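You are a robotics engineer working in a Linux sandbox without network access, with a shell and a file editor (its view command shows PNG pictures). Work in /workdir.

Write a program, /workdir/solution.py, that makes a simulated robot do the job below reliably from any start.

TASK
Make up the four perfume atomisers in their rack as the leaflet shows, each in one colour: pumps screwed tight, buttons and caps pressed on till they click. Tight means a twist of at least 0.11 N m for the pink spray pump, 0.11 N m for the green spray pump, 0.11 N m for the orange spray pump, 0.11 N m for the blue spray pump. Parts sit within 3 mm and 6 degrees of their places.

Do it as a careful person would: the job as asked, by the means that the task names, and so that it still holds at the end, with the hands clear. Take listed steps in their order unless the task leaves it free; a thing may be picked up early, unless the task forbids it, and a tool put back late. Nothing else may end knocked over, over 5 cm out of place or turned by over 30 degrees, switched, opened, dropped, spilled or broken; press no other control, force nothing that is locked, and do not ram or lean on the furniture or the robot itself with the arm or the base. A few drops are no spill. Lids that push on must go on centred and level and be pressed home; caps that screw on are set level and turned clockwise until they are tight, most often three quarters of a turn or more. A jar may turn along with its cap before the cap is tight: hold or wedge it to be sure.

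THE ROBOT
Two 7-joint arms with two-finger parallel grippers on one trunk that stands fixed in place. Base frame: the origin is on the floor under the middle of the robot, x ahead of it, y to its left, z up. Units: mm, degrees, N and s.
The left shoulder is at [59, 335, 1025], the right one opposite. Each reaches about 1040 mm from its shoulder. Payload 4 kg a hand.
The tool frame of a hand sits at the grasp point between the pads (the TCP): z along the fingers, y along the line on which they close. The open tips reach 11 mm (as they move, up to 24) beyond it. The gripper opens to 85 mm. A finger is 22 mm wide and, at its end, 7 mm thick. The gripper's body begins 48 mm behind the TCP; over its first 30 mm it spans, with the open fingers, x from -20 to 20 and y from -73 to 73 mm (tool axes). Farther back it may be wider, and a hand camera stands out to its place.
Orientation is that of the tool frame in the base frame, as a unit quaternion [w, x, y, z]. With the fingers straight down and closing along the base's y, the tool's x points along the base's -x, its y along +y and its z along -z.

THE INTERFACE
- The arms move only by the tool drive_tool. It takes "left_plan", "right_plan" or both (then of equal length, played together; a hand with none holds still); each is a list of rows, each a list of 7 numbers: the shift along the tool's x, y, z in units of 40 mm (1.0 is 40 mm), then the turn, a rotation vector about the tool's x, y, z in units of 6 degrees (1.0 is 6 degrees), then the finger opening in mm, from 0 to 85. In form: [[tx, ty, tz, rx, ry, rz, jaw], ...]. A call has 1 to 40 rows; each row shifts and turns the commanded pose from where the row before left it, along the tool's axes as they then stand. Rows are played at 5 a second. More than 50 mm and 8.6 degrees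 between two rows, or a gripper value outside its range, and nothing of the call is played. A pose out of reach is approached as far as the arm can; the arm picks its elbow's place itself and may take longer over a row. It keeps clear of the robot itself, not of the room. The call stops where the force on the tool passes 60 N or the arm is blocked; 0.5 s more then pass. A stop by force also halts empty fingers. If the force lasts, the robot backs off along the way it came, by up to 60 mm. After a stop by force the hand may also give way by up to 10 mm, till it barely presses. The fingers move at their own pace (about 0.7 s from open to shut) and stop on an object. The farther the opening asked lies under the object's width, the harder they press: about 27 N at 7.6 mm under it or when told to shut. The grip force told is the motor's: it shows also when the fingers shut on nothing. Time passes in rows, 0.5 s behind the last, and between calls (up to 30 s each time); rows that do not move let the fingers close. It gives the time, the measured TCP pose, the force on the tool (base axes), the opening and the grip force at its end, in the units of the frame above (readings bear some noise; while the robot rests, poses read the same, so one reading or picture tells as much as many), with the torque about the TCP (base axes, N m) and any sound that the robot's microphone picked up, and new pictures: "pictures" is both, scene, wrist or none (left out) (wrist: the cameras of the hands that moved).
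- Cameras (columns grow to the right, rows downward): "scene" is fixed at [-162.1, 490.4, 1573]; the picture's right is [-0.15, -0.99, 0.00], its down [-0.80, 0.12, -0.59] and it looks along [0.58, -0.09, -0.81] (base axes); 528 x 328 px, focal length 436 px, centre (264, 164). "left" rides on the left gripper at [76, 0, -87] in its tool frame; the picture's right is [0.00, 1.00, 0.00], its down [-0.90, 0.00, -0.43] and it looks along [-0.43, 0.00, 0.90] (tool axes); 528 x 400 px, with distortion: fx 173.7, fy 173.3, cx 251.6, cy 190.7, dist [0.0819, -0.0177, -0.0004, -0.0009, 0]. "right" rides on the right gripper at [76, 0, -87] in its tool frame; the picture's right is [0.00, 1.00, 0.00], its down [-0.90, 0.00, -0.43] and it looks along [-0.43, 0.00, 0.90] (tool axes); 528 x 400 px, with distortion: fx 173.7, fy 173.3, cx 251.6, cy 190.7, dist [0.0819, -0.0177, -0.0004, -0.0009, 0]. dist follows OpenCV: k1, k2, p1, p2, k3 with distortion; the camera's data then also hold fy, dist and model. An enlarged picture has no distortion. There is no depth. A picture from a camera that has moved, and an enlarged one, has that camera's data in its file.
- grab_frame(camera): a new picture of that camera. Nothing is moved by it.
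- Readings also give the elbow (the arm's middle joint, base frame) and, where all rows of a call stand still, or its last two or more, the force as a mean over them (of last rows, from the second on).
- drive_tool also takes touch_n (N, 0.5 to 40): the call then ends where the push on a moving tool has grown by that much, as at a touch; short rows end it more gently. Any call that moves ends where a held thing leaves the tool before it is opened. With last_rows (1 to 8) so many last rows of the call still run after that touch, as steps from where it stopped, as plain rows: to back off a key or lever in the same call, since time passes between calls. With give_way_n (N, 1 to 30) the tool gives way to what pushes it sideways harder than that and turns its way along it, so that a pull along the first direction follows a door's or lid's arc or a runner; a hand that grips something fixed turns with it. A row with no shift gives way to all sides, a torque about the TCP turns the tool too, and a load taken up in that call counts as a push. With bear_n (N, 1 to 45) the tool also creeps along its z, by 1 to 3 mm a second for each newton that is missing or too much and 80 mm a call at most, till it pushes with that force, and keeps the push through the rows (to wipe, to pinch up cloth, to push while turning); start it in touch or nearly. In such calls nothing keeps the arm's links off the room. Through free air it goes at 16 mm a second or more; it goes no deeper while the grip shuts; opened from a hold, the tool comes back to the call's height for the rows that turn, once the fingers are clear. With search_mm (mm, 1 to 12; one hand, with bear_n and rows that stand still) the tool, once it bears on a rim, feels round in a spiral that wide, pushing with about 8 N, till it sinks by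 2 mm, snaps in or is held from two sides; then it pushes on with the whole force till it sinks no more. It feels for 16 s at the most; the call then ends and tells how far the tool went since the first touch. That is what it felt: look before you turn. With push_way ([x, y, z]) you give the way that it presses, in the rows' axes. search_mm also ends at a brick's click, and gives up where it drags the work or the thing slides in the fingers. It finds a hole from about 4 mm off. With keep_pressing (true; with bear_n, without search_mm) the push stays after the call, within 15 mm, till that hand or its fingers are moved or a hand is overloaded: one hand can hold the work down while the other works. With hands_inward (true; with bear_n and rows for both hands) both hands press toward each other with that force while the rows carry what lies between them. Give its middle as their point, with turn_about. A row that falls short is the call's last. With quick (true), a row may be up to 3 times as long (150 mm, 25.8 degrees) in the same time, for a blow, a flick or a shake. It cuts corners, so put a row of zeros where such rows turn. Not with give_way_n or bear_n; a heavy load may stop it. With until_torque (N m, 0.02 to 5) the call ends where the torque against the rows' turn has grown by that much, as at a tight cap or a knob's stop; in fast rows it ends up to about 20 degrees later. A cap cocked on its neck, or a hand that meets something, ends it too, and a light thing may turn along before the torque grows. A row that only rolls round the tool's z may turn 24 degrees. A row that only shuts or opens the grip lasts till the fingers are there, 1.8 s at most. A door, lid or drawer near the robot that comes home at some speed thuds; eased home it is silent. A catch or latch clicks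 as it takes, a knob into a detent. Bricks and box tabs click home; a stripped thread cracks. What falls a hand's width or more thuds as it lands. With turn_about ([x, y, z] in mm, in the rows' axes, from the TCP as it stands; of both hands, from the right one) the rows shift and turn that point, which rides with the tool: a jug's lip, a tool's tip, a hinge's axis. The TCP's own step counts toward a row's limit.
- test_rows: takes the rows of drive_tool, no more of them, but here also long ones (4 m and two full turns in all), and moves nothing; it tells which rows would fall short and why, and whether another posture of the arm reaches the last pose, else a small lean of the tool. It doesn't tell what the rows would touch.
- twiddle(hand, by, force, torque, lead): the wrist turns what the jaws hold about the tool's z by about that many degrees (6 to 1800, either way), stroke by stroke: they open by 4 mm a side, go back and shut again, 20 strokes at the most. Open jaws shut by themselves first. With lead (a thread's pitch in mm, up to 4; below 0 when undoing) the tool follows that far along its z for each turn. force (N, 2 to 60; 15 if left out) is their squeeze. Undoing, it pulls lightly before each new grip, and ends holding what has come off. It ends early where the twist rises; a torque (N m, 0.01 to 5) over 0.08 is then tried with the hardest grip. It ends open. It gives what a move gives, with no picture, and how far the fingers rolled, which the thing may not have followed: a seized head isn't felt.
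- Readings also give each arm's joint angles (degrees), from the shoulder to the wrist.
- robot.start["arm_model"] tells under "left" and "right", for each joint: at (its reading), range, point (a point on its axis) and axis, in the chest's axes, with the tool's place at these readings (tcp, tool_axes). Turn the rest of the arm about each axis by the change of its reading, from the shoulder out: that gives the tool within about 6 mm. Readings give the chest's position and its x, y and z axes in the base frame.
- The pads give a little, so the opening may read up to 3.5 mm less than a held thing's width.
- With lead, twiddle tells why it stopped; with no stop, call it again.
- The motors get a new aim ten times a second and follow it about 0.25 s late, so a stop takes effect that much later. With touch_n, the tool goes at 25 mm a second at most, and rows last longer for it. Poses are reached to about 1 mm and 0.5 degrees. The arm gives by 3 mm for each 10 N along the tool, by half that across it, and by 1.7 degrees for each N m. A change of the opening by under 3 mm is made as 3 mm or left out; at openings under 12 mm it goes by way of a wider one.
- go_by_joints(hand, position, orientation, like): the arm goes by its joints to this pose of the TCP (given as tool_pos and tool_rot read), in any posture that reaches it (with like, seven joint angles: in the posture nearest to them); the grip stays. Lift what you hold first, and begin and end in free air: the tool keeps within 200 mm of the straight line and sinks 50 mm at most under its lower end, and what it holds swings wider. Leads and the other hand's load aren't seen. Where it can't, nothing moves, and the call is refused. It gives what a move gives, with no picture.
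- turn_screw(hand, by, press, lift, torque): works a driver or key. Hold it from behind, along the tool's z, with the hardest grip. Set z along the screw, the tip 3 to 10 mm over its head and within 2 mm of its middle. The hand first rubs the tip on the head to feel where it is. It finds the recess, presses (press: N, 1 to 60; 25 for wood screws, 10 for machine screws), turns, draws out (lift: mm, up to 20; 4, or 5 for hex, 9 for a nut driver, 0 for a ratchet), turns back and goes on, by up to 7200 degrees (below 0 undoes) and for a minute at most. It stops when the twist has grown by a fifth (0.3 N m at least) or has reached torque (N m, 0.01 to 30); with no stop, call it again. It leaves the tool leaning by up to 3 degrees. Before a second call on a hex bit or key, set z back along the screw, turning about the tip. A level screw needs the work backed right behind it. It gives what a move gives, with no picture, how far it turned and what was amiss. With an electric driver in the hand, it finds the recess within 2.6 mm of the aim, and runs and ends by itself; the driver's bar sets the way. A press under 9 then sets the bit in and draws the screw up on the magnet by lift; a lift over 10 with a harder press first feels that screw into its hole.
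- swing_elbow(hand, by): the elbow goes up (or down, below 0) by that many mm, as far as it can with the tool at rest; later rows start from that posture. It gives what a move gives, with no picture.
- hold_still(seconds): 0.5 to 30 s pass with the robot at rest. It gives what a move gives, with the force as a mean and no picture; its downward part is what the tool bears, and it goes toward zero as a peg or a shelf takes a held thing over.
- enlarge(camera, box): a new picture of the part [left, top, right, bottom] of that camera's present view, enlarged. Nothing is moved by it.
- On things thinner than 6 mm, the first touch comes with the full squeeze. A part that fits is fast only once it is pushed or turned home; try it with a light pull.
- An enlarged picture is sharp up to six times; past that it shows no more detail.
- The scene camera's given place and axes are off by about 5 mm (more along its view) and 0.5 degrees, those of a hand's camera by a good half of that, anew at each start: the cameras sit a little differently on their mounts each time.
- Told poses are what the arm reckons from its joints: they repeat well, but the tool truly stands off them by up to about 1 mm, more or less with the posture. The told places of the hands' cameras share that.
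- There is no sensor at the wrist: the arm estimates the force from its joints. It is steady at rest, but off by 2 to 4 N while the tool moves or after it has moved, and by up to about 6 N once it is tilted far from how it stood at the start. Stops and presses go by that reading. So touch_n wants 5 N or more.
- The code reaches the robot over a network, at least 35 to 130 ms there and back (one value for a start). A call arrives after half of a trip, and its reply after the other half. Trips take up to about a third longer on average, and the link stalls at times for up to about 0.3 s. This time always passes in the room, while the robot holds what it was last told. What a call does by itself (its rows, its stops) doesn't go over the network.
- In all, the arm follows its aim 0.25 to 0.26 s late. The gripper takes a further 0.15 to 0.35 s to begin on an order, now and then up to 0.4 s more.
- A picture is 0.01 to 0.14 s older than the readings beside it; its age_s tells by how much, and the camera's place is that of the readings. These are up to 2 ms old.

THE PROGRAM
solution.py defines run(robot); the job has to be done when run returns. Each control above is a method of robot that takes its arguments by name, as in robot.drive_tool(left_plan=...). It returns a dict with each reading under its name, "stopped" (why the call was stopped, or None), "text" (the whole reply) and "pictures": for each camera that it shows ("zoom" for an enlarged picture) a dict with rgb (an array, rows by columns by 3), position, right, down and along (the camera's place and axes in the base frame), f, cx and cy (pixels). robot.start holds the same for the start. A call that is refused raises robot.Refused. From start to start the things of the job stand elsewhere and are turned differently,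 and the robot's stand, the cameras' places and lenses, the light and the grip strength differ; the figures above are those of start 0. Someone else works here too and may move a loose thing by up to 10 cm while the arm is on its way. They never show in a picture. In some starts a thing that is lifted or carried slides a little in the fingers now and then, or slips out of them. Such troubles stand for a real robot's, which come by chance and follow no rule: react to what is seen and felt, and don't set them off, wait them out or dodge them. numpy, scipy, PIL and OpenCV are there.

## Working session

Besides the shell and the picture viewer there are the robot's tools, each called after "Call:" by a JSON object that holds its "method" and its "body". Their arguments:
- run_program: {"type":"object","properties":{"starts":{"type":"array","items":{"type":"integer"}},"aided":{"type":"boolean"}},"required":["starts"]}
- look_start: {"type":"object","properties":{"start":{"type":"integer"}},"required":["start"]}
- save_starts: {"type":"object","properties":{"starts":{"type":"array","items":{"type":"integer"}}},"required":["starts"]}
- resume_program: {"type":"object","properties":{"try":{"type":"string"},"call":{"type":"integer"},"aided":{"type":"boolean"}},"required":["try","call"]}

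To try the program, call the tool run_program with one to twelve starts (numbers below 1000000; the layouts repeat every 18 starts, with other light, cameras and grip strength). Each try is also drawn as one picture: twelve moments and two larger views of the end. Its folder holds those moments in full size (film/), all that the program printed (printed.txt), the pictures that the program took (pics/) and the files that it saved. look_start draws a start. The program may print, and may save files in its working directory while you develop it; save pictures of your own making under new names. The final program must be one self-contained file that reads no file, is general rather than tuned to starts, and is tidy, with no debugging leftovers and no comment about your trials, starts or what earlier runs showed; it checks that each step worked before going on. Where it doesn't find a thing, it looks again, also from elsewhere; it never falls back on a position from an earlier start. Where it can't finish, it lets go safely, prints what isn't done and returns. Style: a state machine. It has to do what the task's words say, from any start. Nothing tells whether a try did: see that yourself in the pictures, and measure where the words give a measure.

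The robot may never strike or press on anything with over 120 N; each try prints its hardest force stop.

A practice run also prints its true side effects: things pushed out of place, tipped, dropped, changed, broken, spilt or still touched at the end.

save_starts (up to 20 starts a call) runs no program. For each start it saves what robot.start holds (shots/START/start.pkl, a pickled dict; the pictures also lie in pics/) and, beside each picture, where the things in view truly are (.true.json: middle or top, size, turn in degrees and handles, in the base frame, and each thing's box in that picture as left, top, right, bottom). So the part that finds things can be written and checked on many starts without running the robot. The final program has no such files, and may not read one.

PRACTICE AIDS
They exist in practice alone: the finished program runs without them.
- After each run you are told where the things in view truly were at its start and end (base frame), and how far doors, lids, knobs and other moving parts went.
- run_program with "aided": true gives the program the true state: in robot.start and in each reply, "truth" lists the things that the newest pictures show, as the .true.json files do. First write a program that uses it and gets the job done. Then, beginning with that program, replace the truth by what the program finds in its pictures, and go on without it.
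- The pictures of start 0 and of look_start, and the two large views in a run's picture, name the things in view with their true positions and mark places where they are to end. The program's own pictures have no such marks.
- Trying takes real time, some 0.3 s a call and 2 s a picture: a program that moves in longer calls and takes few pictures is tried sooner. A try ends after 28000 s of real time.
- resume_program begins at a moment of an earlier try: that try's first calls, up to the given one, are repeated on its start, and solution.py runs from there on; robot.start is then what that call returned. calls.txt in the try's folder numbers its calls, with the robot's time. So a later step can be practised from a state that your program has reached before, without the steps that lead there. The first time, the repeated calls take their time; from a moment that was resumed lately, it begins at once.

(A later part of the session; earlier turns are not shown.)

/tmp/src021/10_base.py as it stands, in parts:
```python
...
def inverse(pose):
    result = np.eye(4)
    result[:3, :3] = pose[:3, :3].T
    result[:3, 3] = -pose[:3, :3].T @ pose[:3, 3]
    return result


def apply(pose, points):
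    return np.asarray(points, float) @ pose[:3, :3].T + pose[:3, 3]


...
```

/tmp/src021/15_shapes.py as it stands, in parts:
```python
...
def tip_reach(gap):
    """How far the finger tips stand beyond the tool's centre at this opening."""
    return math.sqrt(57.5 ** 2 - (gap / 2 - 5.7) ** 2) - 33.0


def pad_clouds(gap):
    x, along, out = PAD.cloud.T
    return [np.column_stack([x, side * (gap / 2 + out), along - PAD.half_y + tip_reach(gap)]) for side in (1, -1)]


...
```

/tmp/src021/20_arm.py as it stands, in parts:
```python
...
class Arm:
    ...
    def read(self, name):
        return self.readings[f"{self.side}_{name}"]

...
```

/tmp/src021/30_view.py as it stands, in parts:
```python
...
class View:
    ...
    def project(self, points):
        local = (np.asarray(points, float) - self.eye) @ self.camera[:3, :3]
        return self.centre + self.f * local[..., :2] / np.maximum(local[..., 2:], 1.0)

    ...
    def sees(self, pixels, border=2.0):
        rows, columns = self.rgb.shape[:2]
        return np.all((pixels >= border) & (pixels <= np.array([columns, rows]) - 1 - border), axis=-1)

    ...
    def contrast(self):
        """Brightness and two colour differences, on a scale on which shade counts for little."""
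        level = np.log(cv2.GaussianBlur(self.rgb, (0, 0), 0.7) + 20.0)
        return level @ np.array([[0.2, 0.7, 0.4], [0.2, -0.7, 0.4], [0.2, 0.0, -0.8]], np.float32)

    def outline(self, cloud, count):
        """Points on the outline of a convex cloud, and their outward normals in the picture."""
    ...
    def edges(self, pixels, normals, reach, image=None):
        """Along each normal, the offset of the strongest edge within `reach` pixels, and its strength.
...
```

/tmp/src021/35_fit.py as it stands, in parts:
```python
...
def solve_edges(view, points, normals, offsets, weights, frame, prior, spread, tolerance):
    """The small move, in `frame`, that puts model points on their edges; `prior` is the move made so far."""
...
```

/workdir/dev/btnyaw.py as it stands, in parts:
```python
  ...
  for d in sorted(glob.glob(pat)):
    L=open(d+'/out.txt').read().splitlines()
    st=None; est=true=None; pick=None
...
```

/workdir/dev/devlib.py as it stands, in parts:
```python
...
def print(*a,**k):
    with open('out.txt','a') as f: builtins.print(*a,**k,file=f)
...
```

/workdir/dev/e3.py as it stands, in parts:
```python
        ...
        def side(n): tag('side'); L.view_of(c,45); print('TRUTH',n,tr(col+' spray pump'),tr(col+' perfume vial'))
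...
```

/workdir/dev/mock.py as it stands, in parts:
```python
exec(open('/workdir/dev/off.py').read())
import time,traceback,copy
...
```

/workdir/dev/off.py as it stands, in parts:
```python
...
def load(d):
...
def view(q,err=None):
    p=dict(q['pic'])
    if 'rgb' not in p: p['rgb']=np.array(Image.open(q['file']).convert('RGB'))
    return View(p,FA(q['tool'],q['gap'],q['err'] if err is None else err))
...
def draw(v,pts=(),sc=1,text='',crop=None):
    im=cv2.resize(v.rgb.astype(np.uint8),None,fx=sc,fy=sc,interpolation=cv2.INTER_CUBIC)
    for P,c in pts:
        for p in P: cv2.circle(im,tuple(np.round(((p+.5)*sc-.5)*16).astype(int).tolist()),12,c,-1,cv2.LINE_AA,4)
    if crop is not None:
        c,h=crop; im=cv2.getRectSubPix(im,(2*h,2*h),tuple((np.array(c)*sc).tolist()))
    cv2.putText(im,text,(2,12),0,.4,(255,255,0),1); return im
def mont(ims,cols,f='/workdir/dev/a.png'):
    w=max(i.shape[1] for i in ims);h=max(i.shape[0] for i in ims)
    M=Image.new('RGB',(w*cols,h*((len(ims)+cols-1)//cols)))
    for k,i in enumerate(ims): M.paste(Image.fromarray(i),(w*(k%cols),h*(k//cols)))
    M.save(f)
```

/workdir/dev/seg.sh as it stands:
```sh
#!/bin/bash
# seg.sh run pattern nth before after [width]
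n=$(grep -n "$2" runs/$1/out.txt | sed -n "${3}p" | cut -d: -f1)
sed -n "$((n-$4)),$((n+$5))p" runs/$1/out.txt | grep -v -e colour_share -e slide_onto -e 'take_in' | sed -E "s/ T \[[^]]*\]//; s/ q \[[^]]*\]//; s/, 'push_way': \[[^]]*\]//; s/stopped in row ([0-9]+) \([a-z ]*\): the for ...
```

```bash
cd /workdir; grep -c "camera_offset<calibrate\] None" runs/0{16,18,21}_*/out.txt | tr '\n' ' ' | sed 's/runs\///g; s/\/out.txt//g'; echo; sed -n 33,60p runs/021_start24/out.txt | grep -e camera_offset -e "fit<" -e board | cut -c1-200; cat > dev/t5.py <<'E'
exec(open('/workdir/dev/off.py').read())
L=load('021_start24')
def cam(view,reaches=(4.0, 2.5, 1.2, 0.6, 0.6)):
    offset, scale, darkness = np.zeros(3), view.scale(view.tool[:3, 3]), -view.contrast[..., 0]
    for reach in reaches:
        outlines = [view.outline(apply(view.tool, cloud + offset), 120) for cloud in pad_clouds(view.gap)]
        points, normals = (np.vstack(pieces) for pieces in zip(*outlines))
        x, y, z = (apply(inverse(view.tool), points) - offset - [0, 0, tip_reach(view.gap)]).T
        keep = (z > -6) | ((np.abs(y) < view.gap / 2 + 0.1) & (x < 0) & (z > -33))
        keep &= view.sees(view.project(points), 5)
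        offsets, strengths = view.edges(view.project(points[keep]), normals[keep], reach * scale, darkness)
        weights = np.minimum(strengths / 0.02, 1.0)
        move, misses = solve_edges(view, points[keep], normals[keep], offsets, weights, view.tool,
                                   np.r_[offset, 0, 0, 0], [3, 3, 3, 0, 0, 0], max(0.5, reach * scale / 6))
        offset += move[:3]
    return offset,np.mean(weights * (np.abs(misses) < 0.8)),view.project(points[keep])
ims=[]
for i in (4,6,8,10):
    v=view(L[i-1]); o,s,p=cam(v); print(i,o,s)
    ims.append(draw(v,[(p,(255,0,0))],1.5,str(i)))
mont(ims,2)
E
python3 dev/t5.py
```

```text
016_start10:0 016_start11:0 016_start12:0 016_start17:0 016_start4:0 016_start6:0 016_start7:0 016_start8:0 018_start18:0 018_start19:0 018_start20:0 018_start21:9 018_start23:0 018_start27:0 018_start29:0 018_start31:0 018_start32:0 018_start33:3 018_start34:0 018_start35:1 021_start22:0 021_start24:7 021_start25:0 021_start26:0 021_start28:0 021_start30:0 021_start36:0 021_start45:0 021_start47:0 021_start50:1 021_start51:0 021_start52:0 
    [fit<measure_rack] sup 0.91 d[ 0.38 -0.88 -5.69] r[ 0.    0.   -0.11] 
   board [ 517.67 -454.31  752.31] -134.85648059201858 ['pink', 'green', 'orange', 'blue']
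4 [2.73 3.71 0.05] 0.42046735
6 [ 2.79  3.83 -0.18] 0.41800648
8 [2.84 3.66 0.07] 0.4293986
10 [ 2.75  3.61 -0.49] 0.39383712
```

View /workdir/dev/a.png

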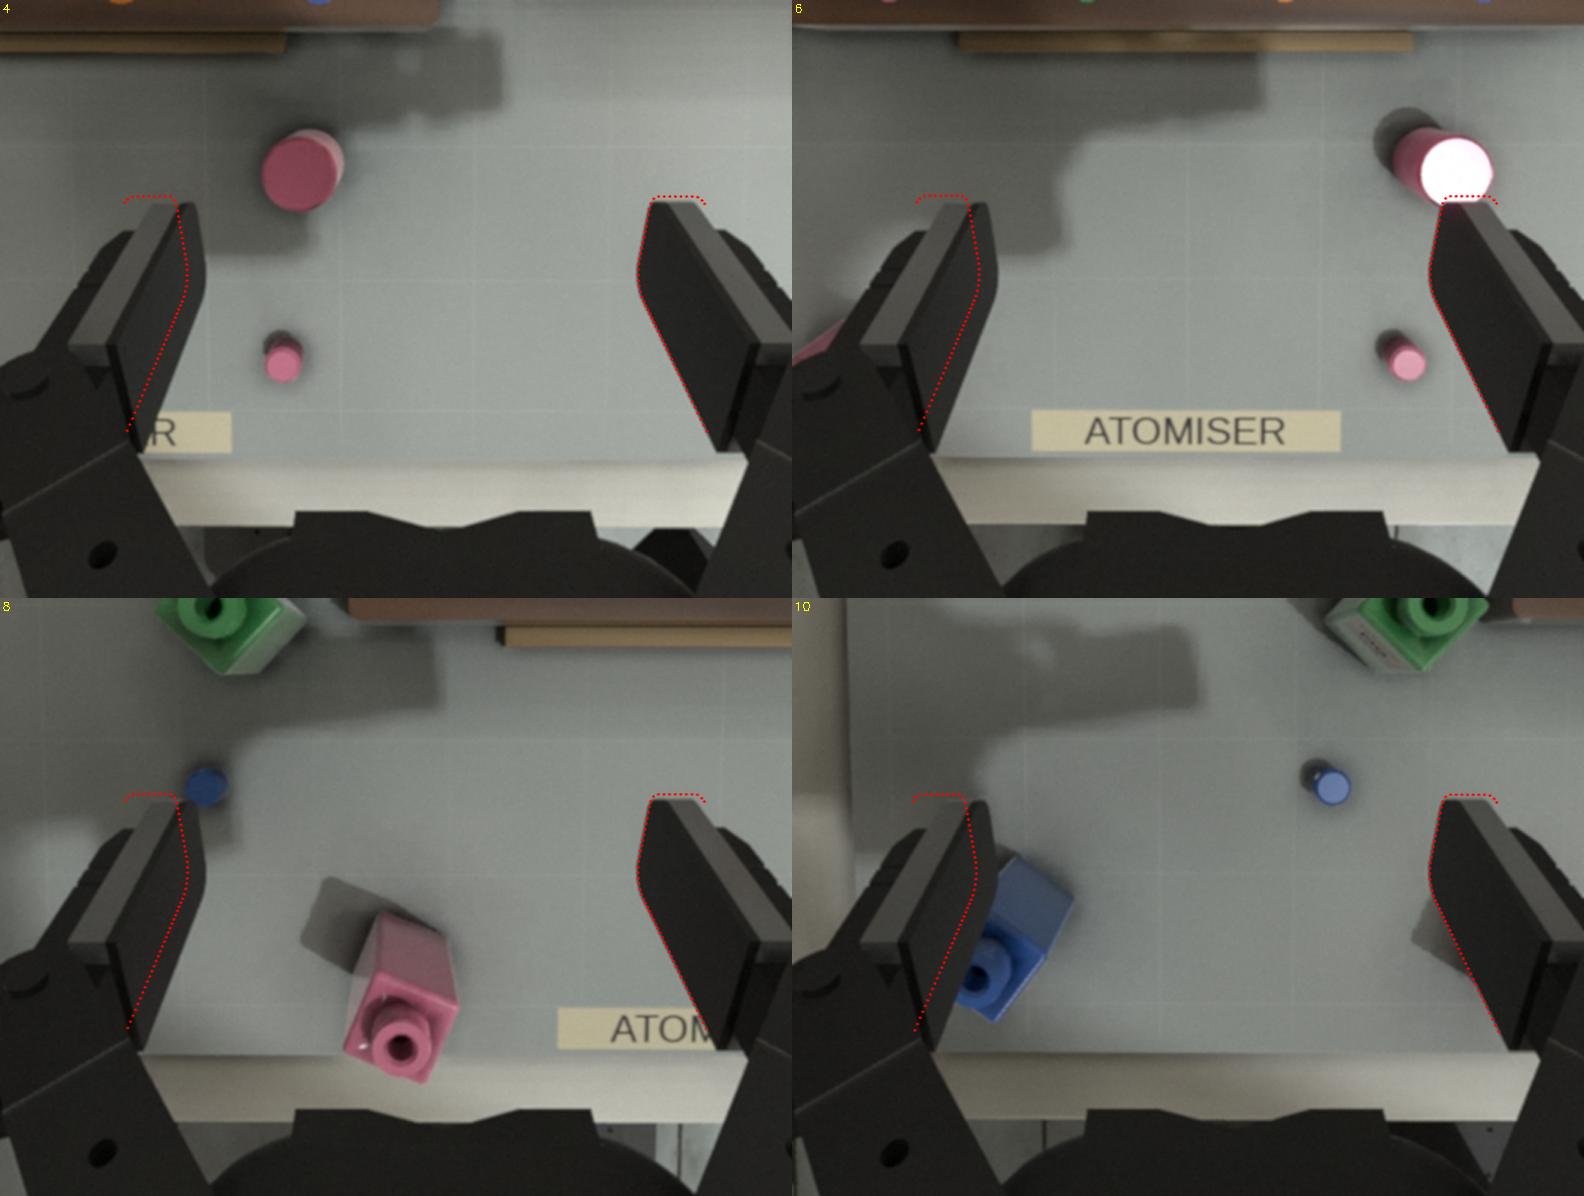

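```bash
cd /workdir; cat > dev/t6.py <<'E'
exec(open('/workdir/dev/off.py').read())
import time
def cam(view,start,spread=5):
    offset, scale, darkness = np.array(start,float), view.scale(view.tool[:3, 3]), -view.contrast[..., 0]
    for reach in (4.0, 2.5, 1.2, 0.6, 0.6):
        outlines = [view.outline(apply(view.tool, cloud + offset), 120) for cloud in pad_clouds(view.gap)]
        points, normals = (np.vstack(pieces) for pieces in zip(*outlines))
        x, y, z = (apply(inverse(view.tool), points) - offset - [0, 0, tip_reach(view.gap)]).T
        keep = (z > -6) | ((np.abs(y) < view.gap / 2 + 0.1) & (x < 0) & (z > -33))
        keep &= view.sees(view.project(points), 5)
        offsets, strengths = view.edges(view.project(points[keep]), normals[keep], reach * scale, darkness)
        weights = np.minimum(strengths / 0.02, 1.0)
        move, misses = solve_edges(view, points[keep], normals[keep], offsets, weights, view.tool,
                                   np.r_[offset, 0, 0, 0], [spread]*3+[ 0, 0, 0], max(0.5, reach * scale / 6))
        offset += move[:3]
    return offset,np.mean(weights * (np.abs(misses) < 0.8))
def one(d):
    L=load(os.path.basename(d)); out=[]
    for q in L:
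        if q['tag'].startswith('calib'):
            v=view(q,np.zeros(3)); t=time.process_time()
            R=[cam(v,s) for s in [(0,0,0),*itertools.product((-4,4),repeat=3)]]
            o,s=max(R,key=lambda r:r[1]); out.append((q['side'],o,s,R[0][1],sum(np.linalg.norm(r[0]-o)<0.5 for r in R),time.process_time()-t))
    return d,out
from multiprocessing import Pool
with Pool(2) as p: A=p.map(one,sorted(glob.glob('runs/01[68]_*')+glob.glob('runs/021_*')))
allo=[]
for d,out in A:
    for side in('left','right'):
        r=[x for x in out if x[0]==side]
        if r:
            O=np.array([x[1] for x in r]); allo.append(np.median(O,axis=0))
            if min(x[3] for x in r)<0.8 or np.ptp(O,axis=0).max()>0.4 or min(x[4] for x in r)<4: print(d[5:],side[0],np.median(O,axis=0),'ptp %.1f'%np.ptp(O,axis=0).max(),'sup',' '.join('%.2f/%.2f/%d'%x[2:5] for x in r))
print(len(allo),np.mean(allo,axis=0),np.std(allo,axis=0),np.abs(allo).max(axis=0),r[0][5])
E
python3 dev/t6.py
```

```text
016_start10 r [ 2.37 -0.58 -1.38] ptp 0.4 sup 0.88/0.88/7 0.82/0.82/5
016_start12 l [-0.23 -1.38 -0.62] ptp 0.5 sup 0.87/0.87/6 0.88/0.87/6
016_start17 l [ 0.27 -0.43 -8.85] ptp 0.0 sup 0.92/0.92/1
016_start17 r [-1.49 -2.15 -1.35] ptp 0.4 sup 0.96/0.96/5 0.93/0.93/5
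016_start4 r [ 0.07  5.05 -3.16] ptp 0.5 sup 0.92/0.92/5 0.91/0.47/4
018_start20 l [ 4.61  1.46 -6.02] ptp 0.5 sup 0.86/0.86/4 0.93/0.93/4
018_start21 l [-0.4   0.5   0.34] ptp 0.6 sup 0.75/0.74/4 0.75/0.75/5 0.74/0.73/5 0.74/0.74/5 0.73/0.73/5 0.75/0.75/6 0.71/0.71/6 0.74/0.74/6 0.74/0.74/6
018_start23 r [ 0.72 -0.44 -6.14] ptp 0.1 sup 0.79/0.79/9 0.92/0.90/7
018_start27 l [2.32 2.04 0.14] ptp 0.4 sup 0.78/0.78/5 0.79/0.79/5
018_start31 r [ 1.04 -0.08 -5.39] ptp 0.5 sup 0.93/0.93/7 0.84/0.84/4
018_start33 r [0.56 1.01 1.82] ptp 0.5 sup 0.76/0.76/7 0.70/0.70/7 0.75/0.74/7 0.70/0.70/7 0.78/0.78/6
018_start34 l [-2.09  2.97  4.29] ptp 0.4 sup 0.91/0.91/5 0.91/0.91/5
018_start35 l [ 0.38 -4.18 -8.96] ptp 0.0 sup 0.78/0.44/2
021_start22 r [-1.19  1.3  -5.32] ptp 0.3 sup 0.79/0.79/6 0.75/0.75/7
021_start24 r [-0.88  5.66  3.7 ] ptp 0.5 sup 0.88/0.42/4 0.87/0.41/4 0.84/0.41/4 0.79/0.40/4 0.87/0.42/4 0.88/0.43/4 0.73/0.42/4
021_start25 l [ 4.31 -1.12 -4.58] ptp 0.6 sup 0.82/0.81/5 0.82/0.82/5
021_start28 l [ 0.65 -0.78 -3.93] ptp 0.0 sup 0.79/0.79/7
021_start30 l [ 3.98  1.82 -2.63] ptp 0.4 sup 0.93/0.93/5 0.80/0.79/5
021_start36 l [ 2.81  1.23 -1.16] ptp 0.1 sup 0.78/0.78/6 0.79/0.79/5
021_start47 r [ 1.64  1.87 -6.57] ptp 0.5 sup 0.92/0.92/6 0.85/0.85/6
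021_start50 l [-0.29 -0.19 -4.66] ptp 0.4 sup 0.76/0.76/7 0.78/0.78/6 0.76/0.76/4
021_start51 l [ 0.45 -0.39 -0.98] ptp 0.2 sup 0.79/0.79/4 0.81/0.81/5
56 [ 0.49  0.37 -1.52] [1.98 1.8  3.3 ] [5.52 5.66 8.96] 0.04141012800000077
```

```bash
cd /workdir; dev/seg.sh 021_start24 'orange pump, INSERT: it doesn' 1 14 32 180
```

```text
 [fit<moved] sup 0.27 d[ 5.32 -2.13 3.76] r[ -4.44 -11.54 -0.11] 
 [fit<moved] sup 0.28 d[ 0.76 -0.28 3.25] r[-0.49 -1.28 -0.01] 
 [fit<moved] sup 0.31 d[-4.81 1.25 0.25] r[ 4.73 12.21 0.01] 
 [fit<moved] sup 0.34 d[ 3.12 -1.12 1.84] r[-2.65 -6.99 -0.01] 
 [fit<moved] sup 0.39 d[-4.76 0.55 1.05] r[ 3.94 10.15 -0.02] 
 [fit<moved] sup 0.30 d[ 4.8 -1.88 5.94] r[-2.48 -6.51 -0.03] 
 [seen_in_hand<check_hold] change [0. 0. 0.] rot[0. 0. 0.] mid[ 479.56 -487.1 919.8 ] 
 [check_hold<insert] held[-2.59 -0. 30.91] TRUE ([481.0, -487.0, 910.0], -159.0, 2) 
 #245 pic74 insert_orange_pump
 [locate_stack<sight_pocket] sup 0.79 n1 top762.3 d[-0.25 0.36 0. ] r[ 0. -0. -0.02] 
 [sight_pocket<insert] d[-0.25 0.36 0. ] 
 #246 drive r n11 t=435.3 p [ 519.2 -502. 898.7] e [ 0.02 0.47 -0.52] F [-0.7 -0.2 1. ] g 24.8 28.9 
 #247 drive r n11 t=436.8 p [ 519.5 -502.9 892.6] e [ 0.37 -0.45 33.39] F [-0.2 -0.3 1.7] g 24.8 29.0 {'touch_n': 6.0} ["TOUCH 5's line, as far along as the tool got"]
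 [feed<insert] False TRUE [([525.0, -499.0, 798.0], -135.0, 0), ([524.0, -504.0, 863.0], -159.0, 2)] 
orange pump, INSERT: it doesn't go in
== recover orange pump t=436.8
 #248 hold_ r n0 t=437.9 p [ 519.5 -502.9 892.6] e [0. 0. 0.] F [ 0. -0.5 1.6] g 24.8 28.9 {'seconds': 0.5} 
 #249 pic75 recover_orange_pump
 [fit<moved] sup 0.33 d[-0.14 0.14 -0. ] r[ 0. 0. -0.] 
 [fit<moved] sup 0.31 d[-0.7 0.13 1.62] r[1.31 3.44 0.01] 
 [fit<moved] sup 0.32 d[-0.04 -1.83 -1.87] r[ 0.32 0.81 -0.04] 
 [fit<moved] sup 0.26 d[ 0.91 -0.54 0.02] r[1.39 3.64 0. ] 
 [fit<moved] sup 0.34 d[-0.42 -1.45 -3.56] r[-0.72 -1.87 -0.02] 
 [fit<moved] sup 0.30 d[ 0.08 -0.05 1.21] r[ 1.65 4.35 -0.01] 
 [fit<moved] sup 0.30 d[ 0.49 -2.5 -0.35] r[-1.02 -2.68 -0.02] 
 [fit<moved] sup 0.33 d[-0.5 -1.9 -0.74] r[-0.55 -1.44 -0.05] 
 [fit<moved] sup 0.38 d[ 0.39 -1.88 1.07] r[-1.03 -2.68 0.04] 
 [fit<moved] sup 0.33 d[-2.95 0.01 1.09] r[ 3.88 9.94 -0. ] 
 [fit<moved] sup 0.32 d[-2.2 -1.08 -1.48] r[1.93 5.09 0.08] 
 [fit<moved] sup 0.31 d[-0.4 -1.7 0.95] r[ 0.12 0.3 -0. ] 
 [fit<moved] sup 0.34 d[-3.48 -0.64 -1.18] r[1.87 4.84 0.04] 
 [fit<moved] sup 0.35 d[-2.63 -0.98 -0.88] r[1.98 5.18 0.04] 
 [fit<moved] sup 0.34 d[-0.95 -0.86 1.09] r[ 1.22 3.09 -0.09] 
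 [fit<moved] sup 0.33 d[ 0.4 -2.09 0.17] r[-0.97 -2.54 0.09] 
 [fit<moved] sup 0.30 d[-0.12 -0.78 -0.43] r[-0.69 -1.81 0. ] 
 [fit<moved] sup 0.36 d[ 1.09 -0.23 1.24] r[-0.91 -2.36 -0.01] 
 [fit<moved] sup 0.41 d[-0.34 -1.85 -1. ] r[-0.82 -2.17 0.03] 
 [fit<moved] sup 0.36 d[-1.29 -0.8 0.83] r[-0.11 -0.28 -0.03] 
 [fit<moved] sup 0.39 d[-2.41 -0.85 -2.87] r[1.55 4.08 0.08] 
 [seen_in_hand<check_hold] change [0. 0. 0.] rot[0. 0. 0.] mid[ 522.1 -503.91 873.21] 
 [check_hold<carry_back] held[-2.59 -0. 30.91] TRUE ([524.0, -504.0, 863.0], -159.0, 2) 
 #250 drive r n10 t=441.0 p [ 404.4 -594.8 875.9] e [-0.06 0.08 -0.31] F [1.2 0.3 0.4] g 24.8 28.6 
 #251 hold_ r n0 t=442.1 p [ 404.4 -594.7 875.9] e [-0.06 0.18 -0.31] F [1.1 0.2 0.1] g 24.8 28.9 {'seconds': 0.5} 
 #252 drive r n17 t=443.7 p [ 404.9 -594.8 867.6] e [ 0.45 -0.11 40.43] F [ 1.5 -0.7 2.4] g 24.8 28.5 {'touch_n': 6.0} ["TOUCH 6's line, as far along as the tool got"]
 #253 hold_ r n0 t=444.8 p [ 404.8 -594.8 867.6] e [-0.1 0. 0. ] F [ 1.4 -0.6 1.9] g 24.8 29.1 {'seconds': 0.5} 
 #254 drive r n1 t=446.0 p [ 404.8 -594.8 867.7] e [0. 0. 0.1] F [ 1.4 -0.8 1.8] g 34.8 0.1 
 #255 drive r n4 t=447.4 p [ 404.1 -594.8 907.8] e [-0.66 0.03 0.2 ] F [ 0.3 -1. -0.1] g 34.8 0.1 
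```

```bash
cd /workdir; grep -h -v "^ " runs/01[3-8]_*/out.txt runs/021_*/out.txt | grep -v -e "^==" -e "All four" -e "^Not done" | sed -E 's/^(pink|green|orange|blue) //; s/\[.*//' | sort | uniq -c | sort -rn | head -30; grep -l "no longer in the fingers" runs/*/out.txt
```

```text
     10 vial, INSERT: the left arm fell short
      8 pump, PICK: the fingers met something
      8 button, PICK: it is no longer where it was
      6 pump, SCREW: it turns without getting tight
      6 cam 
      5 like 
      4 TRUTH hover (
      4 TRUTH after (
      4 FIT pumptop 
      3 button, CHECK: it isn't in its place
      2 vial, CHECK: it doesn't face the front
      2 pump, PICK: no hand can take it
      2 pump, INSERT: it doesn't go in
      2 green
      2 cam None
      2 button, PICK: the left arm has no way to 
      2 button, PICK: no hand can take it
      2 button, INSERT: the left arm fell short
      2 button, INSERT: it doesn't go in
      2 TRUTH overturn (
      2 TRUTH down (
      2 TRUTH cap 2 None (
      2 TRUTH cap 0 None (
      2 TRUTH cap -8 None (
      2 TRUTH cap -6 None (
      2 TRUTH cap -4 None (
      2 TRUTH cap -26 None (
      2 TRUTH cap -24 None (
      2 TRUTH cap -22 None (
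      2 TRUTH cap -20 None (
runs/018_start31/out.txt
```

```bash
cd /workdir && ls src dev && wc -l src/* && cat src/35_fit.py
```

```text
dev:
a.png
b.png
ba.pkl
ba.py
btnyaw.py
build.sh
devlib.py
dims.py
e1.py
e2.py
e3.py
e4.py
e5.py
e6.py
elib.py
facet.py
feed.py
fing.py
full.py
hand.py
held_ds.py
held_show.py
held_stat.py
hold.py
ins.py
ins2.py
kin0.py
kin1.py
lab.py
m0.png
m1.png
m2.png
mock.py
mockall.sh
mont.py
noz2.py
noz3.py
noz4.py
off.py
p1.py
p2.py
p3.py
p4.py
ph.py
ph2.py
plib.py
pumpyaw.py
rect.py
roll.py
scr.py
seg.sh
showlog.py
snap.py
sup.py
t1.py
t2.py
t3.py
t4.py
t5.py
t6.py
tab.py
turnbtn.py
yaw.py

src:
10_base.py
15_shapes.py
20_arm.py
30_view.py
35_fit.py
40_bench.py
50_find.py
60_pilot.py
65_plan.py
70_job.py
  123 src/10_base.py
  198 src/15_shapes.py
  235 src/20_arm.py
  139 src/30_view.py
  134 src/35_fit.py
   89 src/40_bench.py
  237 src/50_find.py
  140 src/60_pilot.py
  255 src/65_plan.py
  499 src/70_job.py
 2049 total
# ---------------------------------------------------------------- fitting models to pictures

def hidden(points, eye, bodies, margin):
    """Which points lie behind one of the bodies, given as (solid, pose) pairs."""
    steps = np.concatenate([np.arange(1.5, 30.0, 1.5), np.arange(30.0, 130.0, 3.0)])
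    rays = points[:, None] + unit(eye - points)[:, None] * steps[:, None]
    covered = np.zeros(len(points), bool)
    for solid, pose in bodies:
        covered |= solid.distance(apply(inverse(pose), rays)).min(axis=1) < margin
    return covered


def contour(view, solids, pose, blockers=()):
    """The visible outline of a thing: points in space and their normals in the picture."""
    outlines = []
    for solid in solids:
        points, normals = view.outline(apply(pose, solid.cloud), int(np.clip(12 * math.sqrt(solid.half_x), 24, 100)))
        others = [(other, pose) for other in solids if other is not solid and other.top > other.bottom]
        in_hand = apply(inverse(view.tool), points)
        between_fingers = (np.abs(in_hand[:, 1]) < view.gap / 2 + 2.0) & (np.linalg.norm(in_hand, axis=1) < 70.0)
        keep = view.sees(view.project(points), 5.0) & (between_fingers | (view.at(view.fingers, points) == 0))
        keep &= ~hidden(points, view.eye, others, 0.1) & ~hidden(points, view.eye, blockers, 1.0)
        outlines.append((points[keep], normals[keep]))
    return tuple(np.vstack(pieces) for pieces in zip(*outlines))


def solve_edges(view, points, normals, offsets, weights, frame, prior, spread, tolerance):
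    """The small move, in `frame`, that puts model points on their edges; `prior` is the move made so far."""
    local = apply(inverse(frame), points)
    pixels = view.project(points)
    jacobian = np.column_stack([
        ((view.project(apply(frame @ twist(0.01 * axis), local)) - pixels) * normals).sum(axis=1) / 0.01
        for axis in np.eye(6)])
    stiffness = 1.0 / np.maximum(spread, 1e-3) ** 2
    move = np.zeros(6)
    for width in (4, 2, 1, 1, 1):
        weight = weights / (1 + ((offsets - jacobian @ move) / (width * tolerance)) ** 2) / 2.0 ** 2
        move = np.linalg.solve((jacobian.T * weight) @ jacobian + np.diag(stiffness),
                               (jacobian.T * weight) @ offsets - stiffness * prior)
    return move, offsets - jacobian @ move


def slide_onto_edges(view, solids, pose, reach, blockers=()):
    """The pose, moved level by up to `reach`, at which most of the outline lies on strong edges."""
    points, normals = contour(view, solids, pose, blockers)
    if len(points) < 12:
        return pose
    middle = points.mean(axis=0)
    span = math.ceil(reach * view.scale(middle))
    padded = np.pad(cv2.GaussianBlur(view.contrast, (0, 0), 0.25 * view.scale(middle)),
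                    ((span, span), (span, span), (0, 0)), mode="edge")
    slope_y, slope_x = np.gradient(padded, axis=(0, 1))
    votes = np.zeros((2 * span + 1, 2 * span + 1))
    for (u, v), (nx, ny) in zip(np.round(view.project(points)).astype(int), normals):
        window = np.s_[v:v + 2 * span + 1, u:u + 2 * span + 1]
        votes += np.sqrt(np.linalg.norm(slope_x[window] * nx + slope_y[window] * ny, axis=2))
    step = np.array(np.unravel_index(votes.argmax(), votes.shape))[::-1] - span
    return shift(*(view.on_level(view.project(middle) + step, middle[2]) - middle)) @ pose


def fit(view, solids, pose, frame, spread, reaches=(2.0, 1.2, 0.7, 0.5), blockers=()):
    """Move a model onto its edges, within `spread` along and about the axes of `frame`.

    Returns the pose and the share of the outline that lies on an edge.
    """
    scale, total, support = view.scale(frame[:3, 3]), np.zeros(6), 0.0
    for reach in reaches:
        points, normals = contour(view, solids, pose, blockers)
        if len(points) < 12:
            return pose, 0.0
        offsets, strengths = view.edges(view.project(points), normals, max(reach * scale, 2.0))
        weights = np.minimum(strengths / 0.015, 1.0)
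        move, misses = solve_edges(view, points, normals, offsets, weights, frame, total, spread,
                                   max(0.5, reach * scale / 6))
        total += move
        pose = frame @ twist(move) @ inverse(frame) @ pose
        support = float(np.mean(weights * (np.abs(misses) < max(1.0, 0.3 * scale))))
    return pose, support


def locate(view, solids, pose, blockers):
    """The level move that puts a standing thing on its edges, and the share of its outline that lies on one."""
    middle = apply(pose, np.vstack([solid.cloud for solid in solids]).mean(axis=0))
    seen = slide_onto_edges(view, solids, pose, 6.0, blockers)
    seen, support = fit(view, solids, seen, shift(*middle), [3, 3, 0, 0, 0, 0.5], blockers=blockers)
    return seen @ inverse(pose), support


def locate_stack(view, parts, blockers):
    """The same for parts that stand on one another."""
    base = parts[0].pose
    solids = [solid.raised(part.pose[2, 3] - base[2, 3]) for part in parts for solid in part.kind.shown]
    return locate(view, solids, base, blockers)


def seen_in_hand(view, kind, held):
    """A held part's pose in the tool frame.

    The camera sees it nearly end-on, so it counts as sunk or tilted only if that is much, and matches clearly better.
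    """
    frame = hand_pose(apply(view.tool, [0, 0, PINCH]), hand_angles(view.tool)[0], 0.0)

    def moved(drop, tilt, spread):
        start = frame @ twist([0, 0, drop, 0, tilt, 0]) @ inverse(frame) @ view.tool @ held
        return fit(view, kind.shown, start, frame, spread, (3.0, 2.0, 1.2, 0.7, 0.5))

    pose, support = moved(0, 0, [1.5, 0.5, 0, 0, 0, 0.5])
    if kind is not BUTTON and support < 0.7:
        slid, better = max((moved(drop, tilt, [1.5, 0.5, 3, 0, 6, 0.5])
                            for drop, tilt in itertools.product((0, 5, 10, 15), (0, -12, 12, -24, 24))),
                           key=lambda found: found[1])
        much = pose[2, 3] - slid[2, 3] > 7.0 or angle_between(pose[:3, 2], slid[:3, 2]) > 10.0
        if much and better > support + 0.3:
            pose, support = slid, better
    return inverse(view.tool) @ pose if support > 0.45 else held


def camera_offset(view):
    """How far the hand's camera sits from its given place, from the open finger tips; None if they are unclear."""
    offset, scale, darkness = np.zeros(3), view.scale(view.tool[:3, 3]), -view.contrast[..., 0]
    for reach in (4.0, 2.5, 1.2, 0.6, 0.6):
        outlines = [view.outline(apply(view.tool, cloud + offset), 120) for cloud in pad_clouds(view.gap)]
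        points, normals = (np.vstack(pieces) for pieces in zip(*outlines))
        x, y, z = (apply(inverse(view.tool), points) - offset - [0, 0, tip_reach(view.gap)]).T
        keep = (z > -6) | ((np.abs(y) < view.gap / 2 + 0.1) & (x < 0) & (z > -33))
        keep &= view.sees(view.project(points), 5)
        offsets, strengths = view.edges(view.project(points[keep]), normals[keep], reach * scale, darkness)
        weights = np.minimum(strengths / 0.02, 1.0)
        move, misses = solve_edges(view, points[keep], normals[keep], offsets, weights, view.tool,
                                   np.r_[offset, 0, 0, 0], [3, 3, 3, 0, 0, 0], max(0.5, reach * scale / 6))
        offset += move[:3]
    return -offset if np.mean(weights * (np.abs(misses) < 0.8)) > 0.75 else None
```

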